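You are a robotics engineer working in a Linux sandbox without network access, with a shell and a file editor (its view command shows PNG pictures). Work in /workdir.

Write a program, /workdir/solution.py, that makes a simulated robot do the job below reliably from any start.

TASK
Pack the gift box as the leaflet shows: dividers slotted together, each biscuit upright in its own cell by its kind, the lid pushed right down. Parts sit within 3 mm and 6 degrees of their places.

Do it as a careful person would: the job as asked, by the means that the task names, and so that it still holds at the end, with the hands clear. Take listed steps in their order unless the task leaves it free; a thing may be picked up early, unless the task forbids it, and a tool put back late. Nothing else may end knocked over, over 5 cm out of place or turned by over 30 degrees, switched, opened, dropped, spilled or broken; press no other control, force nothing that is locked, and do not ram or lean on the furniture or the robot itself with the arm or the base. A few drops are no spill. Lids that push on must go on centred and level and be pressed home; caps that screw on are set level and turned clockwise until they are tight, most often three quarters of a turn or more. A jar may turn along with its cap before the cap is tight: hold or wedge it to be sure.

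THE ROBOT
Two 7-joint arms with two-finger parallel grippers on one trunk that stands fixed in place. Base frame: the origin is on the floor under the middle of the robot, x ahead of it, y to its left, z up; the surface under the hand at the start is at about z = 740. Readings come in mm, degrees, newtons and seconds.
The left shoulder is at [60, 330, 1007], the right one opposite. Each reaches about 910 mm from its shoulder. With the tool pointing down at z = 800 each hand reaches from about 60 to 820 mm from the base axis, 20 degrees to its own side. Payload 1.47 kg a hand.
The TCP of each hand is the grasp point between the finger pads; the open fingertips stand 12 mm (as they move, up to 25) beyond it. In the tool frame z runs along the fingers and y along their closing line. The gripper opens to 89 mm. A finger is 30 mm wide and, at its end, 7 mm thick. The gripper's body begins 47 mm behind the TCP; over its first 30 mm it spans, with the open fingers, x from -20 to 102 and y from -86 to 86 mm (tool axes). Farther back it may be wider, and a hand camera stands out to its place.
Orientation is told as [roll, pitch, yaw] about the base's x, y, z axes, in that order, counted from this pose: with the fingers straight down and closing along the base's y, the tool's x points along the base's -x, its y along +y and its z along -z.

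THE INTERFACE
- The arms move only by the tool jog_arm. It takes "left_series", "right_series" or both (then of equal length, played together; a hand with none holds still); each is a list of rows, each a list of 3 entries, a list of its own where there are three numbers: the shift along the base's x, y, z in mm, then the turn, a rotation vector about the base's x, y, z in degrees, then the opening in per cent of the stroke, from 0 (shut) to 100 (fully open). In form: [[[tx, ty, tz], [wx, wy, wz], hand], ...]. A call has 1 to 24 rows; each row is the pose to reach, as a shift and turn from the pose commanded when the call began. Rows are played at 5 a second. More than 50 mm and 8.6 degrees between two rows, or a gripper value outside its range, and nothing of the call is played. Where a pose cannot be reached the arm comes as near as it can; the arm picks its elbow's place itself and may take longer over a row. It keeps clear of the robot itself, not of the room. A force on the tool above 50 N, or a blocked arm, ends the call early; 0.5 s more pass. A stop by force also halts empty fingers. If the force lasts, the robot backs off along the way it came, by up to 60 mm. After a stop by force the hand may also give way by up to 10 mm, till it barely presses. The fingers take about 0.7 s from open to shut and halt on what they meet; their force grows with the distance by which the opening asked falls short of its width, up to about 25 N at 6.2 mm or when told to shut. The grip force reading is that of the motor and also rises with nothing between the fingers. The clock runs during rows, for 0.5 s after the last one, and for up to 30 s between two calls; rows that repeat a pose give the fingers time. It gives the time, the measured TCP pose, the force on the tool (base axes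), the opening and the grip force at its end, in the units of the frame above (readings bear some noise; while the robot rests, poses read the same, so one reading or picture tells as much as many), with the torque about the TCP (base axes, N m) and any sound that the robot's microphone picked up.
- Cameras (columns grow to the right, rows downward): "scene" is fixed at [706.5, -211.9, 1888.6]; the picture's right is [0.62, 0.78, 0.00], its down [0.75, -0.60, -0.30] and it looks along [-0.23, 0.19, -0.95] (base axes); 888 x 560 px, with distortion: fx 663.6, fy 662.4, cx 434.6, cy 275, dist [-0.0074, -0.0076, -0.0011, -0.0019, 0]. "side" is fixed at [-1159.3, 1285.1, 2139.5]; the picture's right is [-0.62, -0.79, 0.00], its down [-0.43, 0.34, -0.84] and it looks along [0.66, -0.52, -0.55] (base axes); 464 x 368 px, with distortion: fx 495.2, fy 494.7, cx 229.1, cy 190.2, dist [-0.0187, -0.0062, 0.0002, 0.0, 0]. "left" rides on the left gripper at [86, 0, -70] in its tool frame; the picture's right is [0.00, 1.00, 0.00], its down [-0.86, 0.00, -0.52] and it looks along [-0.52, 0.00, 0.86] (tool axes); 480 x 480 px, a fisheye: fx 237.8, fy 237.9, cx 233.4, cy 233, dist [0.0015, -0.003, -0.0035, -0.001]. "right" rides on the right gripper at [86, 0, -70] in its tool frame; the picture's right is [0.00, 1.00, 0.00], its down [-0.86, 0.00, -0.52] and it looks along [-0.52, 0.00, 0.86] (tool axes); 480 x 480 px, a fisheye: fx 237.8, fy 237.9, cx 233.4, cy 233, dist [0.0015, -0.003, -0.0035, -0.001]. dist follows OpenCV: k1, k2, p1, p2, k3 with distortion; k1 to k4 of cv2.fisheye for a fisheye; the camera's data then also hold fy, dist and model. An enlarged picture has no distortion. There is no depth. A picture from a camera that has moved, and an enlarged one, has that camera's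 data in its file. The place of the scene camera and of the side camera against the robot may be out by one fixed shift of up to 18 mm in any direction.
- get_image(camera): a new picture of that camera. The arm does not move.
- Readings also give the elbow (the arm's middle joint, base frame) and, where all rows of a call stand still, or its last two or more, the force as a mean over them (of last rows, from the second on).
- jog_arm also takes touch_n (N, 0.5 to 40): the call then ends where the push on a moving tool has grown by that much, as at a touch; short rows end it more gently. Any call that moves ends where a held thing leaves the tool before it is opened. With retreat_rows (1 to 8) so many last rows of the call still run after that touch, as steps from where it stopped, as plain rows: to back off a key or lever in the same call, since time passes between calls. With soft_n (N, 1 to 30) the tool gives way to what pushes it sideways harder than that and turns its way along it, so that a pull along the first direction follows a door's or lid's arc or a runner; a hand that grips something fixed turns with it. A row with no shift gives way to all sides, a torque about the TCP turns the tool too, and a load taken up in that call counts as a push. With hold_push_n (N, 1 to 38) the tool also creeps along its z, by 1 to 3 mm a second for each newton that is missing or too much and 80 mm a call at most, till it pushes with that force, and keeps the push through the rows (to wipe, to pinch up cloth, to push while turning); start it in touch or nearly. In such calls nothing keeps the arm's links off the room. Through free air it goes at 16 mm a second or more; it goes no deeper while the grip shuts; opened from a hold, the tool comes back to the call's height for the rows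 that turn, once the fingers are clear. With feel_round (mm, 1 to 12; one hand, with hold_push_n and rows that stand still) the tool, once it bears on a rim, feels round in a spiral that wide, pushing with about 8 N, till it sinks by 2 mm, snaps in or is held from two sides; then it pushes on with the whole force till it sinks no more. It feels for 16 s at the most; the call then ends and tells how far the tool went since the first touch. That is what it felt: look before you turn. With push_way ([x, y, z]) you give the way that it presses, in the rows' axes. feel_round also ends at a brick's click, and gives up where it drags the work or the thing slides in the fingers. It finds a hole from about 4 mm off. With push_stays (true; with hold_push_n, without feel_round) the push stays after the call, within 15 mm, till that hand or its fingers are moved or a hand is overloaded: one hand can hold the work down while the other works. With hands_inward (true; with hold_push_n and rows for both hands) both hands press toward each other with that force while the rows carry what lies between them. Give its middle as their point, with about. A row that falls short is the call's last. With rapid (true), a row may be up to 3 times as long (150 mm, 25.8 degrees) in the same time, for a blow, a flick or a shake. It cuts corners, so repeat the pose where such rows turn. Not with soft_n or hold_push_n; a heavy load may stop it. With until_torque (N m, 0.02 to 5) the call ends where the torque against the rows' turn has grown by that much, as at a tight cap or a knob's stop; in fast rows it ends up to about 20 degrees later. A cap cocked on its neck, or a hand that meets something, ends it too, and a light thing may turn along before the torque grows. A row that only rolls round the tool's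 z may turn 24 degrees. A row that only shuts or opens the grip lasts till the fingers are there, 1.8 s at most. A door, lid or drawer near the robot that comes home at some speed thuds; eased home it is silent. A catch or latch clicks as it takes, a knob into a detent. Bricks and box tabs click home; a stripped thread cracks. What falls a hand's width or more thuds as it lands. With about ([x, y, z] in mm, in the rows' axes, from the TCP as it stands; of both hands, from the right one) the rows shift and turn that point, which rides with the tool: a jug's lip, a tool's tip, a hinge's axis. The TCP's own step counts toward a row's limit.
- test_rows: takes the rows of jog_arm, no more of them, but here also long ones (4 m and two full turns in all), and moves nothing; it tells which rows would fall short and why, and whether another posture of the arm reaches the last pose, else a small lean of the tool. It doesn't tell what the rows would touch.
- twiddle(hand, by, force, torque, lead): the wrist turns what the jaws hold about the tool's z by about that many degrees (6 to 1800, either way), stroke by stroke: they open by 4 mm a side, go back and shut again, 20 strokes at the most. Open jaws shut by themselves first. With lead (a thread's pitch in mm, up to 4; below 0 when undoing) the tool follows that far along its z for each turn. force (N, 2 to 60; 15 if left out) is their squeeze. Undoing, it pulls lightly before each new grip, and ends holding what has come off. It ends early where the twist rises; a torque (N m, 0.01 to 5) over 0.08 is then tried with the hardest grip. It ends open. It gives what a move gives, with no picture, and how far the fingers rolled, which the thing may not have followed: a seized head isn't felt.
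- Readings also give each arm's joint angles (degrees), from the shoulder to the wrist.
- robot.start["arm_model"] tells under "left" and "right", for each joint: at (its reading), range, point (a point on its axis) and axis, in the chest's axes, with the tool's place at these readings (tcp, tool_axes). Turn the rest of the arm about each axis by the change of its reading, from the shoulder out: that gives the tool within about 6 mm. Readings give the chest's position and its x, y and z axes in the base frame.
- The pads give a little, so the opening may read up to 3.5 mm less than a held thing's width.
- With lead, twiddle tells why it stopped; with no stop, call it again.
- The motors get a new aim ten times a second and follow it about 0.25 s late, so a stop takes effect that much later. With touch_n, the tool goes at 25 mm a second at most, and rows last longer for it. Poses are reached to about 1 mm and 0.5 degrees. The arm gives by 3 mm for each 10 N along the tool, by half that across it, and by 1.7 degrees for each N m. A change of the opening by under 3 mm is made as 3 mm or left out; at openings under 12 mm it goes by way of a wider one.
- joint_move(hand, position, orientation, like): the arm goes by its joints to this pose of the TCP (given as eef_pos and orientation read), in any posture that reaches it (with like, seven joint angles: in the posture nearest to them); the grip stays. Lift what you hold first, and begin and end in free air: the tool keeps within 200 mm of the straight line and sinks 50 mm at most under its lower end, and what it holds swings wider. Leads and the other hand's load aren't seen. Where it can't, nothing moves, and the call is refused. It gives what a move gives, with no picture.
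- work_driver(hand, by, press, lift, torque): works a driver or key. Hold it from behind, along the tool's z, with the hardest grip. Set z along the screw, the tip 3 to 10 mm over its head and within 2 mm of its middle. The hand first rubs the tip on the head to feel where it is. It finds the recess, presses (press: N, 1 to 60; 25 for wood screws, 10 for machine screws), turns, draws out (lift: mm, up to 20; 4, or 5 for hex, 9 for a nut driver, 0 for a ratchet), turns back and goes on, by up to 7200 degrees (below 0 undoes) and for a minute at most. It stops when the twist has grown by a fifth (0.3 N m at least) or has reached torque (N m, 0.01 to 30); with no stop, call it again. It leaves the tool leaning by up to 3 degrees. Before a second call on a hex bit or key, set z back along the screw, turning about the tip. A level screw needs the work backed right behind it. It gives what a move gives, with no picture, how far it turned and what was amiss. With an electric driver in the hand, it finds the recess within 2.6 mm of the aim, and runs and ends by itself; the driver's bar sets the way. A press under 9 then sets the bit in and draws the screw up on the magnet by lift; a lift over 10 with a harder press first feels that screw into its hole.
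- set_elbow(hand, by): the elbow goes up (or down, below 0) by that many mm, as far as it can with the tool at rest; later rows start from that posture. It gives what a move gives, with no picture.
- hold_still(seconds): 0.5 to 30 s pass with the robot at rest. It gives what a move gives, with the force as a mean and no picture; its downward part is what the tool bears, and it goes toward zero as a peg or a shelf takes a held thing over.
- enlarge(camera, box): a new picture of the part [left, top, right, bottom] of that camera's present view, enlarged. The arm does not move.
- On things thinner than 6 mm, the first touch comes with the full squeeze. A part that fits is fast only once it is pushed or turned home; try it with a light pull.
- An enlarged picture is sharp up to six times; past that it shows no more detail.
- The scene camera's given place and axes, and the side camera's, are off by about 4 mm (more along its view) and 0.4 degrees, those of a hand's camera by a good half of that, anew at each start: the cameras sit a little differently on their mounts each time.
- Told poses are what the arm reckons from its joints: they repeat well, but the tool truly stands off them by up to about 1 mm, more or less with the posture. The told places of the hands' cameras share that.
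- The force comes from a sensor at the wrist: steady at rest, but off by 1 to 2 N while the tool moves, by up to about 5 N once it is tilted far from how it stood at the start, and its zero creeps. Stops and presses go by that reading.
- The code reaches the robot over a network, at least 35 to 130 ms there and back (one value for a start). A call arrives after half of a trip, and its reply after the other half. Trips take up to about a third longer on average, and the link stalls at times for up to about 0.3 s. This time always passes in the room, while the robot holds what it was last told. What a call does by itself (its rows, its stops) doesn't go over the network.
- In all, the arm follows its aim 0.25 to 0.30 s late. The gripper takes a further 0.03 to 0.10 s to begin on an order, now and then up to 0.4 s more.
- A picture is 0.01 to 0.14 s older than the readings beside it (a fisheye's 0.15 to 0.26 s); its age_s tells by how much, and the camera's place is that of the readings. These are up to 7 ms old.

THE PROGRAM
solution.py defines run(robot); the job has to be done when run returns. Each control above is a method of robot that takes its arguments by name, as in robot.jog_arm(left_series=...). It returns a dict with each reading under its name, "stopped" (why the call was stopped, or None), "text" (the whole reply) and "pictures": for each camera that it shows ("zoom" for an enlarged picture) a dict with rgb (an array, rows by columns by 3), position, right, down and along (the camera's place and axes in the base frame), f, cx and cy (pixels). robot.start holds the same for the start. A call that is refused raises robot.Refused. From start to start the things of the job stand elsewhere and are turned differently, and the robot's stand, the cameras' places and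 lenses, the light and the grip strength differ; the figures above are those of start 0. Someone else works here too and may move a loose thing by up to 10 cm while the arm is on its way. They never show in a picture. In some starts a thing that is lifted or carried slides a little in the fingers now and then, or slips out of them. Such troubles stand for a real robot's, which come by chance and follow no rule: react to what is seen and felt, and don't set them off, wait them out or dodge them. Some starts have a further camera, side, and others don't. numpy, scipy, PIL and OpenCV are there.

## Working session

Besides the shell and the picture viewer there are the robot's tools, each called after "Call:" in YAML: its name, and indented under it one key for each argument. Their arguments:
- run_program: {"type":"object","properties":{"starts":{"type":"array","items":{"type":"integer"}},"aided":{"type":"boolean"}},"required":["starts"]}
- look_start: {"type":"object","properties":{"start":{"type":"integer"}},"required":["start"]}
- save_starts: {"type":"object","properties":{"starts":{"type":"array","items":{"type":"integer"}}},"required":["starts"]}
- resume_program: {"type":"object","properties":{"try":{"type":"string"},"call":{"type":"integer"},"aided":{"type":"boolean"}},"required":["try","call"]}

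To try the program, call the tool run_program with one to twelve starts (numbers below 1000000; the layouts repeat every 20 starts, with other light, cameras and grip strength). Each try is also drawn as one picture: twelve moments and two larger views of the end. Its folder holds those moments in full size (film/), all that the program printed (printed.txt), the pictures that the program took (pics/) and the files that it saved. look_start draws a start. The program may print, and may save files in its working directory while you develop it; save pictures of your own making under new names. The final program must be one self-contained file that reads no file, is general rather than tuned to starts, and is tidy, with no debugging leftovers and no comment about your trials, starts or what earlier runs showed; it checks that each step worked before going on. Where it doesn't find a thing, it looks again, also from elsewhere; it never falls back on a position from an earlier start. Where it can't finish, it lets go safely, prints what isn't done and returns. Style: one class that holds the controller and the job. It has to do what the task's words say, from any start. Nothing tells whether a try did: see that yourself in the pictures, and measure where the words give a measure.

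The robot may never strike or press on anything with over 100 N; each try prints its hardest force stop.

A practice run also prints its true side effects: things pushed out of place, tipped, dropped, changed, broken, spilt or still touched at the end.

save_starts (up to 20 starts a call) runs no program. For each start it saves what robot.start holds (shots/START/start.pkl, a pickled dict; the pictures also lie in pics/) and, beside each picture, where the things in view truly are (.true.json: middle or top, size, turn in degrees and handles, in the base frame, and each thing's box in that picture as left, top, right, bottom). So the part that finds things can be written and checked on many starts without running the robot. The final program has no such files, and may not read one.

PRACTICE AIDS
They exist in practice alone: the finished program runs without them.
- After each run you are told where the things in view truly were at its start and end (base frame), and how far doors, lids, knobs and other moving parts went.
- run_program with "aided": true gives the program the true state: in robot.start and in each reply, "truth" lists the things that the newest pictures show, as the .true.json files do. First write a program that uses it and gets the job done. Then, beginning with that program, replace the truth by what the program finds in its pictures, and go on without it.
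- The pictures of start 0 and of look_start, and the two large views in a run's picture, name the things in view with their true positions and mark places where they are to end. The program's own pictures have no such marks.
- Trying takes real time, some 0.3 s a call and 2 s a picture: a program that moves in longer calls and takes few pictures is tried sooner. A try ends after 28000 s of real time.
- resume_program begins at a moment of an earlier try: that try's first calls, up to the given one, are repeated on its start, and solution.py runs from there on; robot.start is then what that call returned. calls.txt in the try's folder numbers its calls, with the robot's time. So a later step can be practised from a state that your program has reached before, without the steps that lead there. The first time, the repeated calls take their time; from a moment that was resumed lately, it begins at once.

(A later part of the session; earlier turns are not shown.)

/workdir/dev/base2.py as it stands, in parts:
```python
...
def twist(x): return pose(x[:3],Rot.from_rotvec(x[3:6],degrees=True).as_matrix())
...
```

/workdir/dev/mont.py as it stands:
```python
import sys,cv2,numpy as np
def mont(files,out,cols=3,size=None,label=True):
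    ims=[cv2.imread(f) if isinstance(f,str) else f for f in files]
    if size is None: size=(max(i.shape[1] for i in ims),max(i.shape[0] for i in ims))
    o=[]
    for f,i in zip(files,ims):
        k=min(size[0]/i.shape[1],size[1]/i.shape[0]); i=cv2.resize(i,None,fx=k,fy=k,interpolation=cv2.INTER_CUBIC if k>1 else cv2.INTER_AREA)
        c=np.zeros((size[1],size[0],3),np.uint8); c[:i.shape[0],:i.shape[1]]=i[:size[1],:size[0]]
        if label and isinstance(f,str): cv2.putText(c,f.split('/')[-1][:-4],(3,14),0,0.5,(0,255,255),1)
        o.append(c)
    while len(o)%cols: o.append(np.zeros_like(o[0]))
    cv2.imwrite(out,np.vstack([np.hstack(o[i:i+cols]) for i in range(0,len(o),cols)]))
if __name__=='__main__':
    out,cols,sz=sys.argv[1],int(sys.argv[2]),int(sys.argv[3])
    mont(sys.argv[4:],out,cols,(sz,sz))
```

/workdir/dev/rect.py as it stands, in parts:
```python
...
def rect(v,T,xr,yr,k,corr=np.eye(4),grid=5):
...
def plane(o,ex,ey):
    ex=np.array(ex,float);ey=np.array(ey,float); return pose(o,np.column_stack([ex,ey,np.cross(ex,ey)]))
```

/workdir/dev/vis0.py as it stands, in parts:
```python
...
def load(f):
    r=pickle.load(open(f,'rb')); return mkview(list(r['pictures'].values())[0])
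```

```bash
cd /workdir; cut -c1-220 runs/009_start0/printed.txt; cat dev/pk.py; cat dev/ba_box.py
```

```text
go right 3.4 turn -11 j7 -132 [5.9, -30.3, -14.8, 138.6, -8.2, 71.0, -124.6] [-0.6 -1.2  0.1] [ 0.36 -0.02 -0.3 ]
go right 8.5 turn -229 j7 144 [7.7, 0.4, 23.4, 137.9, 57.2, 26.0, 90.9] [0.55 0.33 0.76] [ 0.34 -0.46 -0.12]
go left 1.4 turn 10 j7 -137 [-18.7, -22.2, -9.1, 157.7, -4.8, 44.4, -133.5] [0.3 0.1 0.2] [ 0.09 -0.03 -0.2 ]
grip t 156.9 pos [335.5, 472.0, 793.4] ori [0.0, 0.0, 69.9] F [-0.1, 0.0, 0.6] M [0.01, -0.02, 0.01] w 37.2 gf 21.2 stop  []
go left 2.4 turn -29 j7 -119 [6.6, 18.5, 14.7, 112.4, -5.9, 49.9, -114.5] [-0.48 -0.08  0.4 ] [ 0.07 -0.08 -0.1 ]
low t 163.8 pos [553.6, 147.8, 806.6] ori [0.1, -0.3, 41.1] F [-0.1, -0.1, 0.2] M [0.01, -0.03, 0.01] w 37.2 gf 21.8 stop  []
open t 164.8 pos [553.6, 147.7, 806.6] ori [0.1, -0.3, 41.1] F [0.0, 0.0, 0.3] M [-0.01, -0.01, 0.01] w 46.0 gf 0.0 stop  []
go left 2.3 turn 29 j7 -128 [-14.6, -6.4, -3.2, 143.3, -0.3, 43.2, -127.3] [ 0.3 -0.6 -0.4] [ 0.13  0.06 -0.3 ]
grip t 172.7 pos [428.0, 446.9, 793.2] ori [0.1, 0.1, 70.4] F [-0.1, 0.0, 0.4] M [-0.01, -0.02, 0.01] w 38.8 gf 22.9 stop  []
go left 2.4 turn -29 j7 -102 [14.0, 9.5, 23.4, 125.1, -5.4, 46.2, -98.0] [-0.67  0.84 -0.1 ] [-0.13  0.15 -0.1 ]
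low t 178.9 pos [438.7, 47.4, 807.5] ori [0.0, 0.0, 41.3] F [0.0, 0.1, -0.2] M [-0.03, -0.01, 0.01] w 38.8 gf 23.7 stop  []
open t 179.9 pos [438.7, 47.4, 807.6] ori [0.0, 0.0, 41.3] F [0.1, 0.2, 0.1] M [-0.05, 0.01, 0.0] w 45.6 gf 0.0 stop  []
go left 2.5 turn 29 j7 -125 [-13.3, 6.4, -1.3, 128.3, 0.4, 45.2, -125.3] [-0.5  0.   0.2] [0.13 0.06 0.4 ]
grip t 187.6 pos [504.3, 444.5, 792.9] ori [0.2, 0.2, 70.1] F [0.0, 0.1, 0.2] M [-0.02, -0.03, 0.01] w 39.6 gf 24.6 stop  []
go left 2.8 turn 61 j7 -10 [25.2, 26.3, 14.7, 101.2, -6.8, 53.1, -6.2] [-3.52 -5.32  0.9 ] [ 1.04 -0.42 -0.3 ]
low t 193.5 pos [509.8, -30.9, 845.8] ori [1.3, 2.0, 131.1] F [-2.0, 14.6, 17.3] M [-1.74, 0.4, -0.3] w 39.6 gf 24.7 stop  []
open t 194.6 pos [510.1, -30.9, 845.9] ori [1.2, 2.0, 131.1] F [-2.7, 14.4, 17.8] M [-1.76, 0.4, -0.32] w 46.4 gf 0.0 stop  []
go left 2.9 turn -63 j7 -117 [2.3, -26.5, -9.8, 161.0, -5.8, 45.3, -112.6] [ 0.5 -0.1  0.5] [0.22 0.03 0.2 ]
grip t 202.8 pos [350.1, 364.8, 793.5] ori [-0.1, 0.2, 69.9] F [-0.1, 0.0, 0.4] M [-0.01, -0.02, 0.01] w 38.0 gf 22.4 stop  []
go left 2.4 turn -29 j7 -116 [19.7, 25.8, 3.6, 100.8, -2.1, 53.5, -114.4] [-0.25  0.49  0.6 ] [-0.14  0.01 -0.3 ]
low t 210.2 pos [587.8, 108.6, 793.6] ori [-0.3, -0.2, 41.0] F [-0.3, 0.1, 0.2] M [-0.02, -0.06, 0.02] w 38.0 gf 23.4 stop  []
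open t 211.2 pos [587.6, 108.8, 793.2] ori [-0.3, -0.2, 41.0] F [-0.1, 0.1, 0.3] M [-0.02, -0.02, 0.01] w 46.0 gf 0.1 stop  []
go left 2.2 turn 29 j7 -115 [2.6, -10.1, -7.8, 147.0, -1.7, 43.0, -113.9] [ 0.6 -0.4  0. ] [ 0.19 -0.07  0.1 ]
grip t 218.2 pos [426.1, 362.4, 793.4] ori [0.2, -0.2, 70.0] F [-0.2, 0.0, 1.1] M [0.0, -0.01, 0.02] w 39.2 gf 24.8 stop  []
go left 2.3 turn 61 j7 -24 [18.1, 14.1, 7.7, 118.1, -2.7, 47.9, -21.6] [-0.51 -0.11 -0.1 ] [-0.07  0.08 -0.1 ]
low t 224.9 pos [515.6, 113.9, 793.0] ori [-0.1, 0.1, 131.0] F [0.0, -0.1, 0.2] M [0.02, -0.01, 0.01] w 39.2 gf 25.0 stop  []
open t 225.9 pos [515.5, 114.0, 793.1] ori [-0.1, 0.1, 131.1] F [0.0, -0.1, 0.3] M [0.01, 0.0, 0.01] w 46.0 gf 0.0 stop  []
go left 2.3 turn -61 j7 -114 [-4.6, 3.8, 0.7, 131.5, 0.3, 44.8, -114.2] [-0.7  0.1 -0.2] [ 0.28 -0.1   0.1 ]
grip t 233.4 pos [501.5, 359.7, 792.8] ori [0.0, -0.2, 70.0] F [-0.4, 0.2, 1.0] M [-0.02, -0.04, 0.02] w 38.0 gf 24.8 stop  []
go left 2.2 turn 61 j7 -15 [28.7, 28.0, 6.1, 97.4, -3.5, 54.8, -12.7] [-0.39 -0.39 -0.1 ] [0. 0. 0.]
low t 240.1 pos [544.5, 3.4, 793.4] ori [0.2, 0.0, 131.4] F [0.0, 0.1, 0.1] M [-0.02, -0.01, 0.01] w 38.0 gf 24.3 stop  []
open t 241.1 pos [544.6, 3.4, 793.5] ori [0.2, 0.0, 131.4] F [-0.1, 0.0, 0.2] M [0.0, -0.02, 0.02] w 46.8 gf 0.0 stop  []
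go left 2.5 turn -61 j7 -100 [12.9, -26.2, -2.9, 161.0, -1.6, 45.0, -98.6] [0.4 0.5 0.2] [ 0.16  0.15 -0.  ]
grip t 248.7 pos [347.9, 278.9, 793.2] ori [-0.2, 0.1, 70.0] F [0.0, -0.1, 0.4] M [0.01, 0.0, 0.02] w 39.6 gf 23.8 stop  []
go left 2.4 turn 61 j7 -18 [18.5, 11.3, 12.7, 122.2, -3.3, 46.8, -16.0] [-0.44 -0.13  0.5 ] [0.  0.  0.3]
low t 255.9 pos [476.8, 80.6, 793.7] ori [0.0, 0.0, 131.3] F [0.1, -0.1, 0.2] M [0.01, 0.02, 0.01] w 39.6 gf 23.8 stop  []
open t 256.9 pos [476.8, 80.6, 793.3] ori [0.0, 0.0, 131.3] F [0.1, 0.0, 0.2] M [0.0, 0.02, 0.01] w 46.0 gf 0.0 stop  []
go left 2.4 turn -61 j7 -97 [8.0, -9.1, 5.2, 146.2, 1.3, 42.7, -98.2] [ 0.6 -0.2  0.3] [0.07 0.19 0.3 ]
grip t 263.9 pos [422.6, 245.0, 792.3] ori [0.2, 0.1, 70.2] F [0.0, 0.1, 0.7] M [-0.01, 0.03, 0.02] w 38.0 gf 25.0 stop  []
go left 2.2 turn 61 j7 -20 [23.3, 31.2, 7.4, 92.5, -4.4, 56.9, -17.0] [-0.16  0.73  0.2 ] [-0.02 -0.28  0.1 ]
low t 270.7 pos [582.3, 37.2, 793.5] ori [0.0, 0.1, 131.2] F [-0.1, 0.1, 0.0] M [-0.02, 0.0, 0.01] w 37.6 gf 25.2 stop  []
open t 271.8 pos [582.1, 37.0, 793.9] ori [0.0, 0.1, 131.2] F [0.0, 0.1, 0.2] M [-0.02, 0.0, 0.01] w 46.4 gf 0.0 stop  []
go left 2.3 turn -61 j7 -100 [-1.0, 6.7, 11.7, 127.9, -1.9, 45.2, -98.3] [-0.2  0.  -1.3] [0.04 0.41 0.2 ]
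grip t 279.2 pos [514.2, 245.8, 793.1] ori [0.0, 0.0, 69.8] F [0.1, 0.1, 0.3] M [-0.01, 0.01, 0.02] w 38.8 gf 23.8 stop  []
go left 1.6 turn -29 j7 -106 [15.0, 20.2, 19.0, 110.5, -8.3, 50.4, -100.5] [-0.82  0.14 -0.2 ] [ 0.15  0.13 -0.2 ]
low t 284.4 pos [511.1, 43.1, 825.1] ori [0.2, 0.9, 41.2] F [2.0, 1.3, 0.3] M [-0.13, 0.19, 0.02] w 38.8 gf 24.0 stop stopped in row 2 (left hand): the force on the tool changed by as much []
open t 285.4 pos [510.7, 43.2, 825.5] ori [0.4, 0.4, 41.3] F [2.9, 1.8, 0.9] M [-0.16, 0.29, 0.02] w 46.0 gf 0.0 stop  []
go left 1.9 turn 29 j7 -104 [-1.3, 19.7, 8.4, 110.0, -3.4, 50.8, -101.3] [-0.4  0.7 -0.4] [ 0.21 -0.29  0.1 ]
grip t 292.7 pos [591.8, 269.9, 793.0] ori [-0.2, -0.1, 70.0] F [0.2, -0.1, 0.5] M [0.0, 0.03, 0.0] w 38.4 gf 23.6 stop  []
go left 1.6 turn -29 j7 -111 [10.4, 23.0, 19.0, 106.7, -9.6, 51.7, -105.0] [ 0.42 -0.94  0.6 ] [-0.13  0.15  0.  ]
low t 299.1 pos [549.2, 75.5, 792.9] ori [0.0, 0.0, 41.1] F [0.1, -0.1, 0.1] M [0.02, 0.01, 0.01] w 38.4 gf 23.5 stop  []
open t 300.1 pos [549.1, 75.5, 793.0] ori [0.0, 0.0, 41.1] F [0.0, 0.0, 0.2] M [0.0, -0.01, 0.01] w 46.4 gf 0.0 stop  []
gift box [531.0, 58.0, 761.0] 41.0
long divider [514.0, 78.0, 756.0] -139.0
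long divider [548.0, 39.0, 756.0] -139.0
short divider [570.0, 93.0, 756.0] -49.0
short divider [532.0, 59.0, 756.0] -49.0
short divider [491.0, 24.0, 756.0] -49.0
choc [75.94 52.1  20.  ] 0
vani [75.22 -0.39 20.  ] 0
pist [-26.13  52.32  20.  ] 0
choc [-76.36  51.06  20.  ] 0
vani [24.95 51.5  20.  ] 0
pist [ 23.98 -49.91  20.  ] 0
pist [-24.87   2.08  20.  ] 0
vani [-26.35 -49.75  20.  ] 0
choc [-74.98 -53.73  20.  ] 0
pist [25.55  0.51 20.  ] 0
go left 3.3 turn 19 j7 -132 [-9.0, -28.9, -2.7, 138.5, -1.3, 70.6, -130.9] [-1.3  0.7 -0.1] [ 0.17 -0.1  -0.  ]
go right 7.1 turn 199 j7 -80 [-12.4, 9.7, 22.4, 121.0, -5.0, 49.9, -76.9] [-0.3 -0.2 -0.6] [ 0.1  0.2 -0.1]
bow t 316.0 pos [540.4, -252.4, 800.6] ori [-0.2, -0.2, -90.3] F [0.0, 0.0, 0.4] M [-0.17, -0.12, 0.01] w 18.0 gf 24.5 stop  []
go right 2.8 turn -48 j7 -2 [20.3, 32.7, 25.0, 86.1, -14.7, 64.4, 6.9] [-0.85  1.2  -0.8 ] [ 0.08  0.07 -0.2 ]
lid t 325.1 pos [530.7, 58.9, 842.3] ori [0.1, 0.1, -139.2] F [0.3, 0.2, -0.7] M [-0.05, 0.03, 0.01] w 18.0 gf 24.7 stop  []
lid t 326.1 pos [530.9, 58.8, 840.0] ori [0.1, 0.1, -139.2] F [0.1, 0.2, -0.5] M [-0.04, -0.01, 0.01] w 18.0 gf 24.8 stop  []
lid t 327.1 pos [530.7, 58.9, 837.2] ori [0.1, 0.1, -139.2] F [0.2, 0.2, -0.6] M [-0.06, 0.0, 0.01] w 18.0 gf 25.2 stop  []
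lid t 328.1 pos [530.8, 58.7, 835.1] ori [0.1, 0.1, -139.2] F [-0.3, 0.1, -0.5] M [-0.03, -0.06, 0.01] w 18.0 gf 25.2 stop  []
lid t 329.1 pos [531.0, 59.0, 832.4] ori [0.1, 0.1, -139.2] F [0.0, 0.2, -0.8] M [-0.07, -0.01, 0.01] w 18.0 gf 24.6 stop  []
lid t 330.2 pos [530.9, 59.0, 829.9] ori [0.1, 0.1, -139.2] F [-0.3, 0.3, -0.6] M [-0.07, -0.05, 0.01] w 18.0 gf 24.5 stop  []
lid t 331.2 pos [530.6, 58.8, 827.6] ori [0.1, 0.1, -139.2] F [-0.2, 0.1, -0.5] M [-0.03, -0.05, 0.01] w 18.0 gf 24.7 stop  []
lid t 332.2 pos [530.6, 59.0, 825.0] ori [0.1, 0.1, -139.2] F [-0.1, 0.2, -0.4] M [-0.05, -0.02, 0.01] w 18.0 gf 24.9 stop  []
lid t 333.2 pos [530.5, 58.8, 822.4] ori [0.1, 0.1, -139.2] F [0.1, 0.3, -0.5] M [-0.06, 0.01, 0.0] w 18.0 gf 24.6 stop  []
lid t 334.2 pos [530.6, 59.0, 820.0] ori [0.1, 0.1, -139.2] F [0.1, -0.1, -0.8] M [-0.02, 0.0, 0.02] w 18.0 gf 25.3 stop  []
lid t 335.2 pos [530.6, 58.9, 817.8] ori [0.1, 0.1, -139.2] F [0.0, -0.3, -0.8] M [0.02, -0.02, 0.02] w 18.0 gf 24.8 stop  []
lid t 336.3 pos [530.8, 59.0, 815.0] ori [0.1, 0.1, -139.2] F [-0.1, 0.0, -0.9] M [-0.02, -0.03, 0.01] w 18.0 gf 24.6 stop  []
lid t 337.3 pos [530.7, 58.9, 813.1] ori [0.0, 0.0, -139.2] F [0.2, 0.0, 0.4] M [-0.02, 0.07, -0.01] w 18.0 gf 24.8 stop  []
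lid t 338.3 pos [530.8, 59.1, 812.8] ori [0.0, 0.0, -139.2] F [-1.4, -1.8, 5.2] M [-0.08, 0.2, -0.03] w 18.0 gf 24.8 stop  []
import sys,pickle,cv2,numpy as np
sys.path.insert(0,'/workdir/dev')
from mont import mont
def load(f):
    r=pickle.load(open(f,'rb')); return list(r['pictures'].values())[0]
if __name__=='__main__':
    out,cols,sz=sys.argv[1],int(sys.argv[2]),int(sys.argv[3])
    ims=[]
    for f in sys.argv[4:]:
        rot=f.endswith('r'); f=f.rstrip('r')
        im=load(f+'.pkl')['rgb'][:,:,::-1].copy()
        if rot: im=im[::-1,::-1].copy()
        ims.append(im)
    mont(ims,out,cols,(sz,sz))
import sys; sys.path.insert(0,'dev')
from vis0 import *
np.set_printoptions(suppress=True,linewidth=200,precision=2)
def model(g,eye):
    hx,hy,w,H,fl=g
    P=[];D=[];N=[];K=[]
    for ax in(0,1):
        for sg in(1,-1):
            h=(hx,hy)[ax]; l=(106,80.5)[1-ax]
            t=np.arange(-l+10,l-9,2.5)
            if ax==0: t=t[np.abs(np.abs(t)-25.5)>11]
            e=sg*eye[ax]; h0=(106,80.5)[ax]
            for kind in(0,1):
                if kind==0:
                    nn=1
                    if e>h0: o,z=h,0
                    elif (h0-e)/(eye[2]-42)<1/1.7: o,z=h,H-1.7
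                    else: o,z=h-1,H
                else: o,z,nn=h-w,(fl if e<h0-3 else H),-1
                p=np.zeros((len(t),3)); p[:,ax]=sg*o; p[:,1-ax]=t; p[:,2]=z
                d=np.zeros_like(p); d[:,1-ax]=1; n=np.zeros_like(p); n[:,ax]=sg*nn
                P.append(p);D.append(d);N.append(n);K.append(np.full(len(t),kind))
    return [np.concatenate(a) for a in(P,D,N,K)]
def fit(V,free,x0,wi=1):
  x=x0.copy()
  for reach in(6,3,2):
    obs=[]
    for v in V:
        C=inv(v['told']@twist(x[:6]))@flat(x[6],x[7],740,x[8]); eye=inv(C)[:3,3]
        P,D,N,K=model(x[9:14],eye); uv,ok,n=find_edges(v,C,P,D,N,reach)
        obs.append((eye,ok,rays(v,uv),uv,n,K))
    def f(y):
        z=x.copy(); z[free]=y; out=[]
        for v,(eye,ok,ray,uv,n,K) in zip(V,obs):
            C=inv(v['told']@twist(z[:6]))@flat(z[6],z[7],740,z[8]); P,D,N,K=model(z[9:14],eye)
            out.append(resid(C,P[ok],D[ok],ray[ok])*np.where(K[ok],wi,1))
        return np.concatenate(out+[z[:3]/2,z[3:6]/0.1])
    r=least_squares(f,x[free],loss='soft_l1',f_scale=0.3); x[free]=r.x
  print(x,'mad',np.median(np.abs(r.fun)),len(r.fun))
  return x,obs
x0=np.array([0,0,0,0,0,0,531,58,41,106,80.5,3,42,4.])
if __name__=='__main__':
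 for h in('right','left'):
  V=[load(f'runs/007_start0/{h}{i}.pkl') for i in range(9)]
  fit(V,list(range(12)),x0); fit(V,list(range(9))+[11,13],x0); fit(V,list(range(9)),x0,0.0); fit(V[:4],list(range(9)),x0); fit(V[:6],list(range(9)),x0)
  x,obs=fit(V,list(range(9)),x0)
  for v,(eye,ok,ray,uv,n,K) in zip(V,obs):
    def f(y):
        C=inv(v['told']@twist(x[:6]))@flat(y[0],y[1],740+y[3],y[2]); P,D,N,K=model(x[9:14],eye)
        return resid(C,P[ok],D[ok],ray[ok])
    r=least_squares(f,[*x[6:9],0],loss='soft_l1',f_scale=0.3); y=r.x
    C=inv(v['told']@twist(x[:6]))@flat(y[0],y[1],740+y[3],y[2]); P,D,N,K=model(x[9:14],eye)
    r=((uv-proj(v,app(C,P)))*n).sum(1); out=[]
    for ax in(0,1):
        for sg in(1,-1):
            for k in(0,1):
                m=ok&(K==k)&(np.abs(N[:,ax])>0)&(np.sign(P[:,ax])==sg)
                out.append('%5.2f z%2d'%(np.median(r[m]),P[m][0,2]) if m.sum() else '    -    ')
    print(' '.join(out),y)
```

View /workdir/runs/009_start0/film.png

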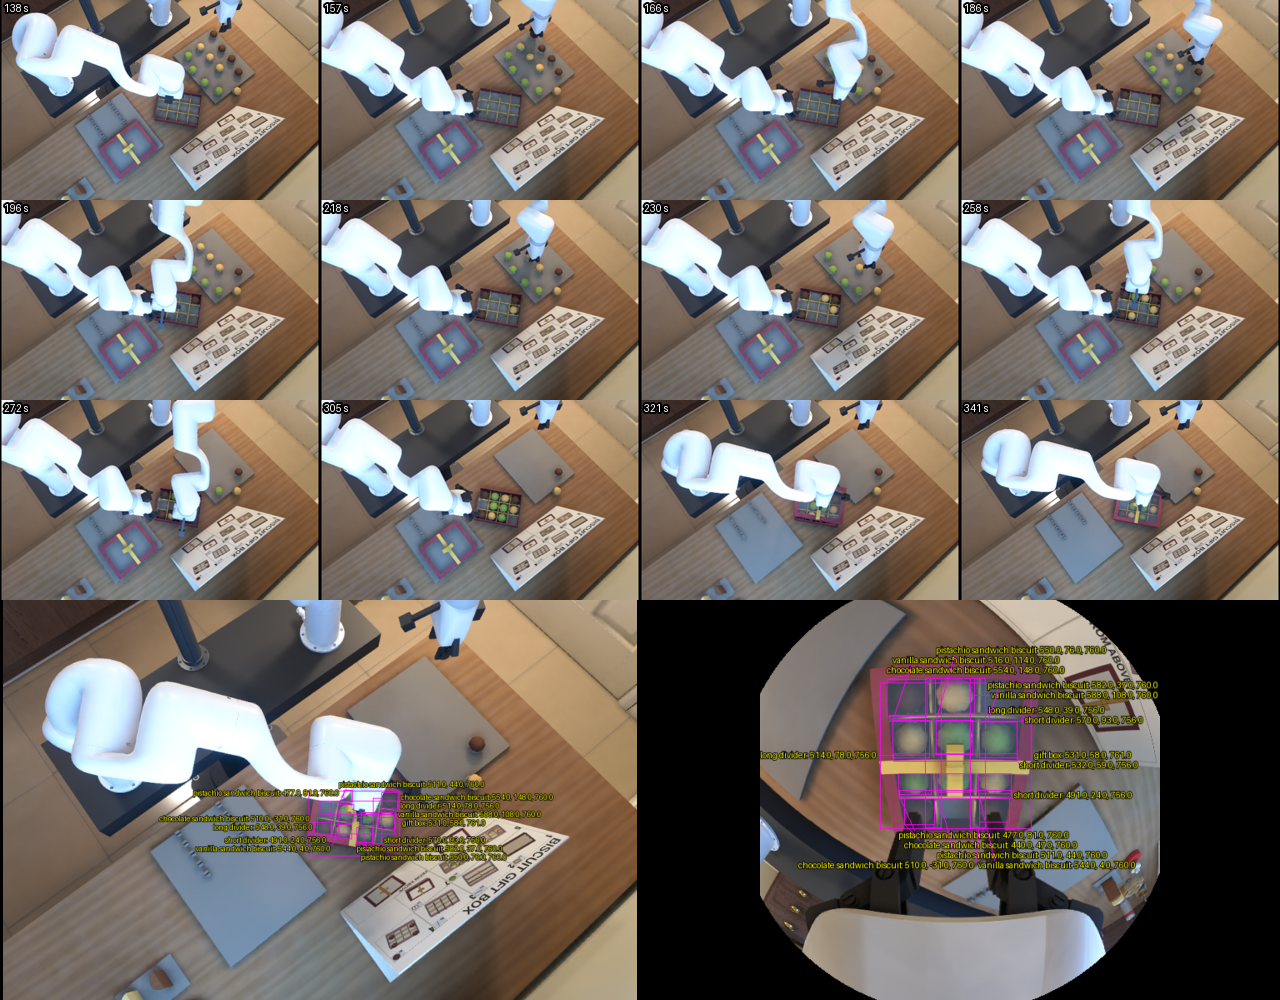

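```bash
cd /workdir/runs/009_start0; python3 ../../dev/pk.py ../../v/m.png 3 480 g0 g3 g6 h0 h3 h9 p3 p7 p9; cat ../../dev/mont.py; cat ../../dev/rect.py
```

```text
import sys,cv2,numpy as np
def mont(files,out,cols=3,size=None,label=True):
    ims=[cv2.imread(f) if isinstance(f,str) else f for f in files]
    if size is None: size=(max(i.shape[1] for i in ims),max(i.shape[0] for i in ims))
    o=[]
    for f,i in zip(files,ims):
        k=min(size[0]/i.shape[1],size[1]/i.shape[0]); i=cv2.resize(i,None,fx=k,fy=k,interpolation=cv2.INTER_CUBIC if k>1 else cv2.INTER_AREA)
        c=np.zeros((size[1],size[0],3),np.uint8); c[:i.shape[0],:i.shape[1]]=i[:size[1],:size[0]]
        if label and isinstance(f,str): cv2.putText(c,f.split('/')[-1][:-4],(3,14),0,0.5,(0,255,255),1)
        o.append(c)
    while len(o)%cols: o.append(np.zeros_like(o[0]))
    cv2.imwrite(out,np.vstack([np.hstack(o[i:i+cols]) for i in range(0,len(o),cols)]))
if __name__=='__main__':
    out,cols,sz=sys.argv[1],int(sys.argv[2]),int(sys.argv[3])
    mont(sys.argv[4:],out,cols,(sz,sz))
import sys; sys.path.insert(0,'/workdir/dev')
from vis0 import *
from mont import mont
def rect(v,T,xr,yr,k,corr=np.eye(4),grid=5):
    xs=np.arange(xr[0],xr[1],1/k); ys=np.arange(yr[1],yr[0],-1/k)
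    X,Y=np.meshgrid(xs,ys); P=np.dstack([X,Y,0*X])
    uv=proj(v,app(inv(v['told']@corr)@T,P)).astype(np.float32)
    im=cv2.remap(np.ascontiguousarray(v['raw'][:,:,::-1]),uv,None,cv2.INTER_CUBIC)
    im=np.clip(255*(im/255.)**0.75,0,255).astype(np.uint8); o=im.copy()
    for x in np.arange(np.ceil(xr[0]/grid)*grid,xr[1],grid):
        c=int(round((x-xr[0])*k)); cv2.line(o,(c,0),(c,im.shape[0]),(0,255,0),1)
    for y in np.arange(np.ceil(yr[0]/grid)*grid,yr[1],grid):
        c=int(round((yr[1]-y)*k)); cv2.line(o,(0,c),(im.shape[1],c),(0,255,0),1)
    im=cv2.addWeighted(im,0.7,o,0.3,0)
    for x in np.arange(np.ceil(xr[0]/grid/2)*grid*2,xr[1],grid*2): cv2.putText(im,'%g'%x,(int((x-xr[0])*k),im.shape[0]-3),0,0.4,(255,255,255),1)
    for y in np.arange(np.ceil(yr[0]/grid/2)*grid*2,yr[1],grid*2): cv2.putText(im,'%g'%y,(0,int((yr[1]-y)*k)),0,0.4,(255,255,255),1)
    return im
def plane(o,ex,ey):
    ex=np.array(ex,float);ey=np.array(ey,float); return pose(o,np.column_stack([ex,ey,np.cross(ex,ey)]))
```

View /workdir/v/m.png

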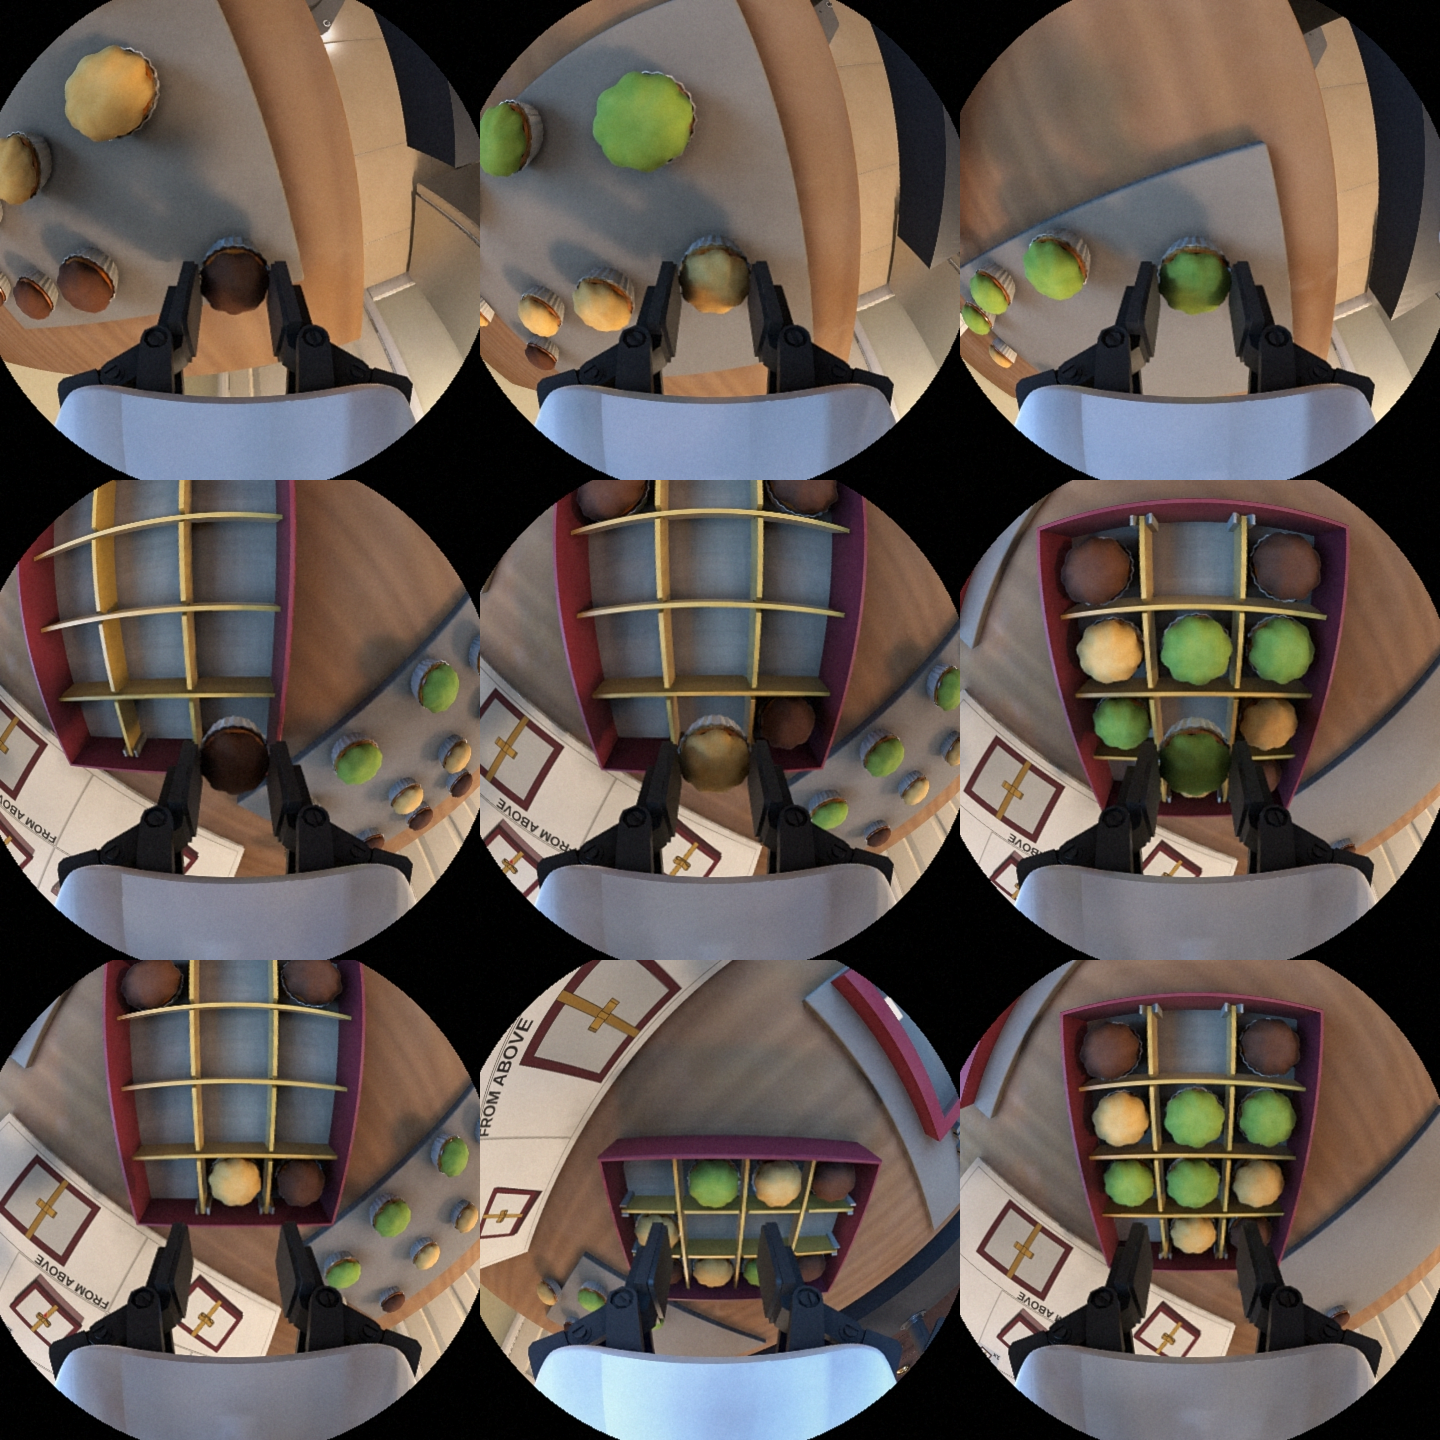

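```bash
cd /workdir/runs/009_start0; python3 - <<'E'
import sys; sys.path.insert(0,'/workdir/dev')
from rect import *
R0=np.diag([-1.,1.,-1.])
ims=[]
corr=twist([0.8,1.3,-1.5,-0.1,-0.07,0])
for n in (0,3,6,9):
    v=load(f'rz{n}.pkl'); r=pickle.load(open(f'T{n}.pkl','rb'))
    p=np.array(r['left_eef_pos'])+[1.35,-0.2,-43]
    d=p-v['told'][:3,3]; print(d,np.degrees(np.arctan2(-d[2],np.hypot(*d[:2]))))
    ex=np.cross(d,[0,0,1]); ex/=np.linalg.norm(ex); ey=np.cross(ex,d); ey/=np.linalg.norm(ey)
    ims.append(rect(v,plane(p,ex,ey),(-35,35),(-12,48),8,corr))
mont(ims,'/workdir/v/m.png',2)
E
```

```text
[ 123.85  297.5  -117.9 ] 20.09580399577815
[ 157.05  265.1  -128.1 ] 22.574446475660917
[  46.75  235.4  -127.9 ] 28.054160999577803
[ 118.65  230.1  -126.8 ] 26.094875022057998
```

View /workdir/v/m.png

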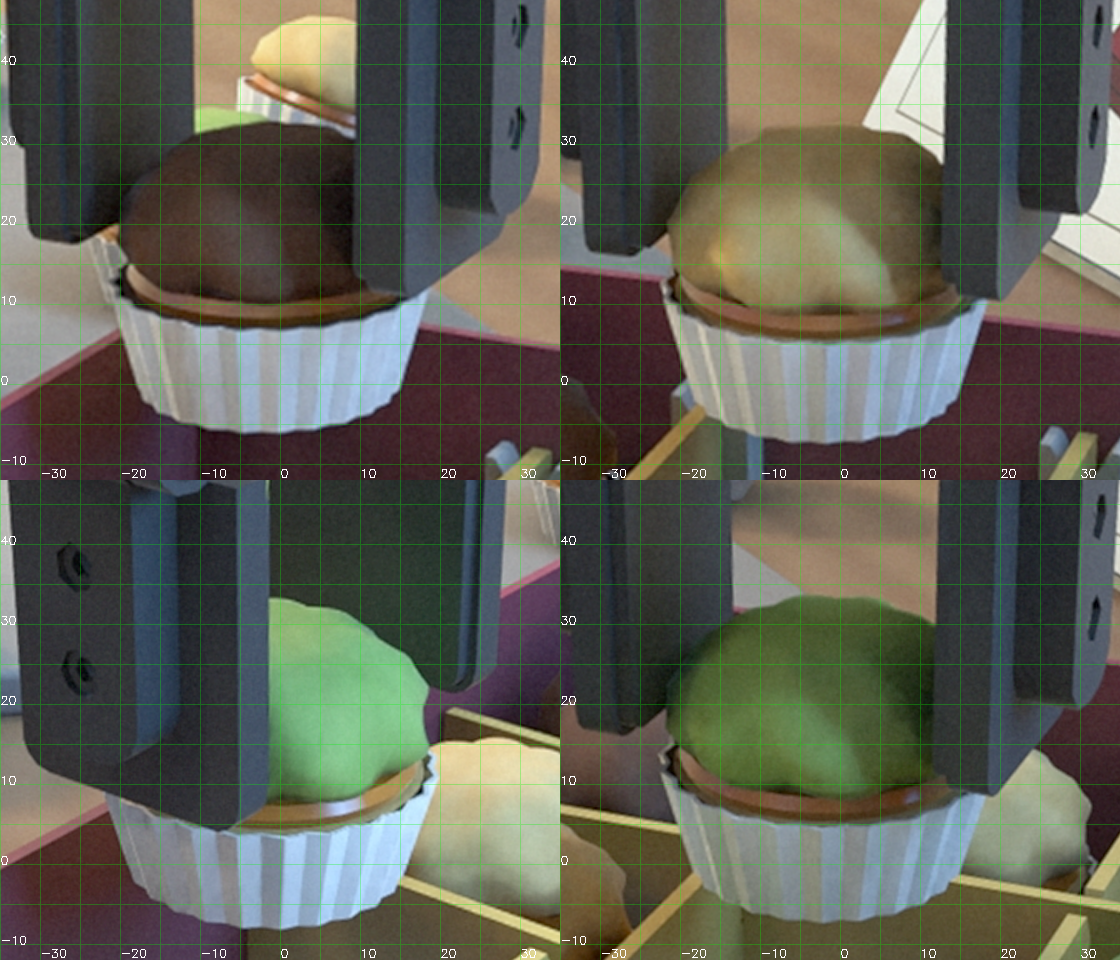

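```bash
cd /workdir; python3 - <<'E'
import pickle,json,numpy as np
np.set_printoptions(suppress=True,precision=0,linewidth=220)
for s in range(20):
    d=pickle.load(open(f'shots/{s}/start.pkl','rb'))
    print(s,*[np.array(d[h+k]) for h in('left','right') for k in('_eef_pos','_joint angles')])
print([ (j['range']) for j in d['arm_model']['left']['joints']] if 'joints' in d['arm_model']['left'] else d['arm_model']['left'])
import glob
t=json.load(open(glob.glob('shots/6/pics/*scene.true.json')[0])); print(t[0] if isinstance(t,list) else list(t.items())[:1])
E
python3 dev/mont.py v/m.png 4 444 $(for s in $(seq 0 19); do echo shots/$s/pics/*scene.png; done); python3 -c "
import cv2,numpy as np
im=cv2.imread('/workdir/v/m.png'); cv2.imwrite('/workdir/v/m.png',np.vstack([im[i*444:i*444+284] for i in range(5)]))"
```

```text
0 [ 501.  420. 1008.] [-93. -21.  72. 115.  21.  73. 152.] [ 458.  -63. 1008.] [  30.    0.    4.  110.    0.   70. -146.]
1 [ 445.  447. 1091.] [-55. -18.  32. 112.   9.  84. 154.] [ 501.  -22. 1021.] [  17.   12.   20.   94.   -5.   75. -142.]
2 [ 491.  429. 1044.] [-54.  -9.  38. 112.   6.  76. 162.] [ 541.   -4. 1021.] [  12.   23.   29.   80.  -11.   79. -139.]
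3 [ 439.  146. 1010.] [  40.  -11.  -13.  121.   -3.   69. -152.] [ 556. -307.  989.] [ 109.  -39.  -87.  106.  -39.   80. -149.]
4 [ 387.  254. 1074.] [  76.  -43.  -42.  124.  -27.   91. -138.] [ 391.  -26. 1046.] [  39.   -6.    3.  110.    0.   75. -138.]
5 [ 360.  291. 1091.] [  70.  -49.  -38.  125.  -28.   97. -140.] [ 388.  -53. 1062.] [  36.  -10.    4.  112.    1.   78. -140.]
6 [ 468.  322. 1002.] [-64. -26.  56. 124.  22.  72. 162.] [ 456.  -80. 1030.] [  27.   -2.    5.  109.    0.   73. -148.]
7 [ 410.  285. 1038.] [  67.  -38.  -45.  128.  -26.   82. -147.] [ 385.  -73. 1054.] [  39.  -13.   -1.  116.   -0.   77. -142.]
8 [ 436.  335. 1050.] [  63.  -35.  -49.  122.  -26.   83. -157.] [ 462.   -0. 1006.] [  27.    9.   13.  100.   -2.   71. -139.]
9 [ 468.  417. 1091.] [-81. -24.  55. 108.  20.  86. 151.] [ 461.  -40. 1005.] [  28.    4.    8.  107.   -1.   70. -144.]
10 [ 482.  230. 1002.] [  92.  -27.  -68.  119.  -26.   74. -145.] [ 440. -145. 1020.] [  83.  -18.  -51.  119.  -14.   73. -142.]
11 [ 382.  260. 1071.] [  34.  -30.  -16.  127.   -8.   83. -159.] [ 375. -113. 1076.] [  48.  -19.  -11.  118.   -4.   81. -142.]
12 [440. 303. 984.] [  74.  -38.  -57.  130.  -32.   75. -148.] [ 439. -147.  988.] [  84.  -18.  -53.  124.  -15.   68. -142.]
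13 [ 451.  402. 1092.] [-74. -27.  49. 112.  20.  87. 151.] [ 502.  -98. 1049.] [   6.    4.   23.   99.   -2.   77. -151.]
14 [ 369.  279. 1091.] [  58.  -40.  -32.  125.  -20.   91. -148.] [ 388.  -49. 1089.] [  37.   -9.    4.  106.    1.   82. -140.]
15 [ 449.  283. 1087.] [  64.  -26.  -45.  114.  -18.   86. -156.] [ 434. -160. 1039.] [  83.  -22.  -50.  118.  -17.   77. -141.]
16 [ 418.  322. 1046.] [  75.  -47.  -51.  124.  -35.   90. -145.] [ 450. -108. 1050.] [  30.   -6.   -0.  110.   -0.   76. -150.]
17 [ 439.  147. 1041.] [  40.  -12.  -13.  117.   -3.   74. -152.] [ 458. -236.  995.] [  94.  -39.  -65.  123.  -36.   78. -137.]
18 [ 449.  263. 1025.] [  74.  -30.  -52.  123.  -24.   77. -149.] [ 440. -142. 1040.] [  83.  -18.  -50.  116.  -14.   76. -142.]
19 [ 394.  331. 1088.] [  61.  -42.  -41.  122.  -26.   92. -152.] [ 462.  -26. 1004.] [  26.    5.   12.  104.   -1.   70. -142.]
{'at': [61.43, -41.91, -40.85, 121.54, -25.9, 92.47, -152.37], 'range': [[-175.0, 175.0], [-116.0, 118.0], [-175.0, 175.0], [-3.0, 181.0], [-175.0, 175.0], [-95.0, 178.0], [-175.0, 175.0]], 'point': [[60.0, 330.0, 0.0], [60.0, 330.0, 0.0], [-33.6, 501.9, 218.0], [10.7, 492.4, 244.6], [327.3, 365.7, 328.4], [327.3, 365.7, 328.4], [394.5, 330.6, 231.2]], 'axis': [[0.0, 0.0, -1.0], [0.8782, 0.4783, 0.0], [0.3195, -0.5867, -0.7441], [0.4315, 0.7892, -0.437], [-0.8862, 0.4615, -0.0414], [0.462, 0.8869, -0.0006], [0.0017, -0.0002, 1.0]], 'slides': [False, False, False, False, False, False, False], 'tcp': [394.3, 330.6, 81.4], 'tool_axes': [[-1.0, -0.002, 0.0017], [-0.002, 1.0, 0.0002], [-0.0017, 0.0002, -1.0]]}
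[('time_s', 0.0)]
```

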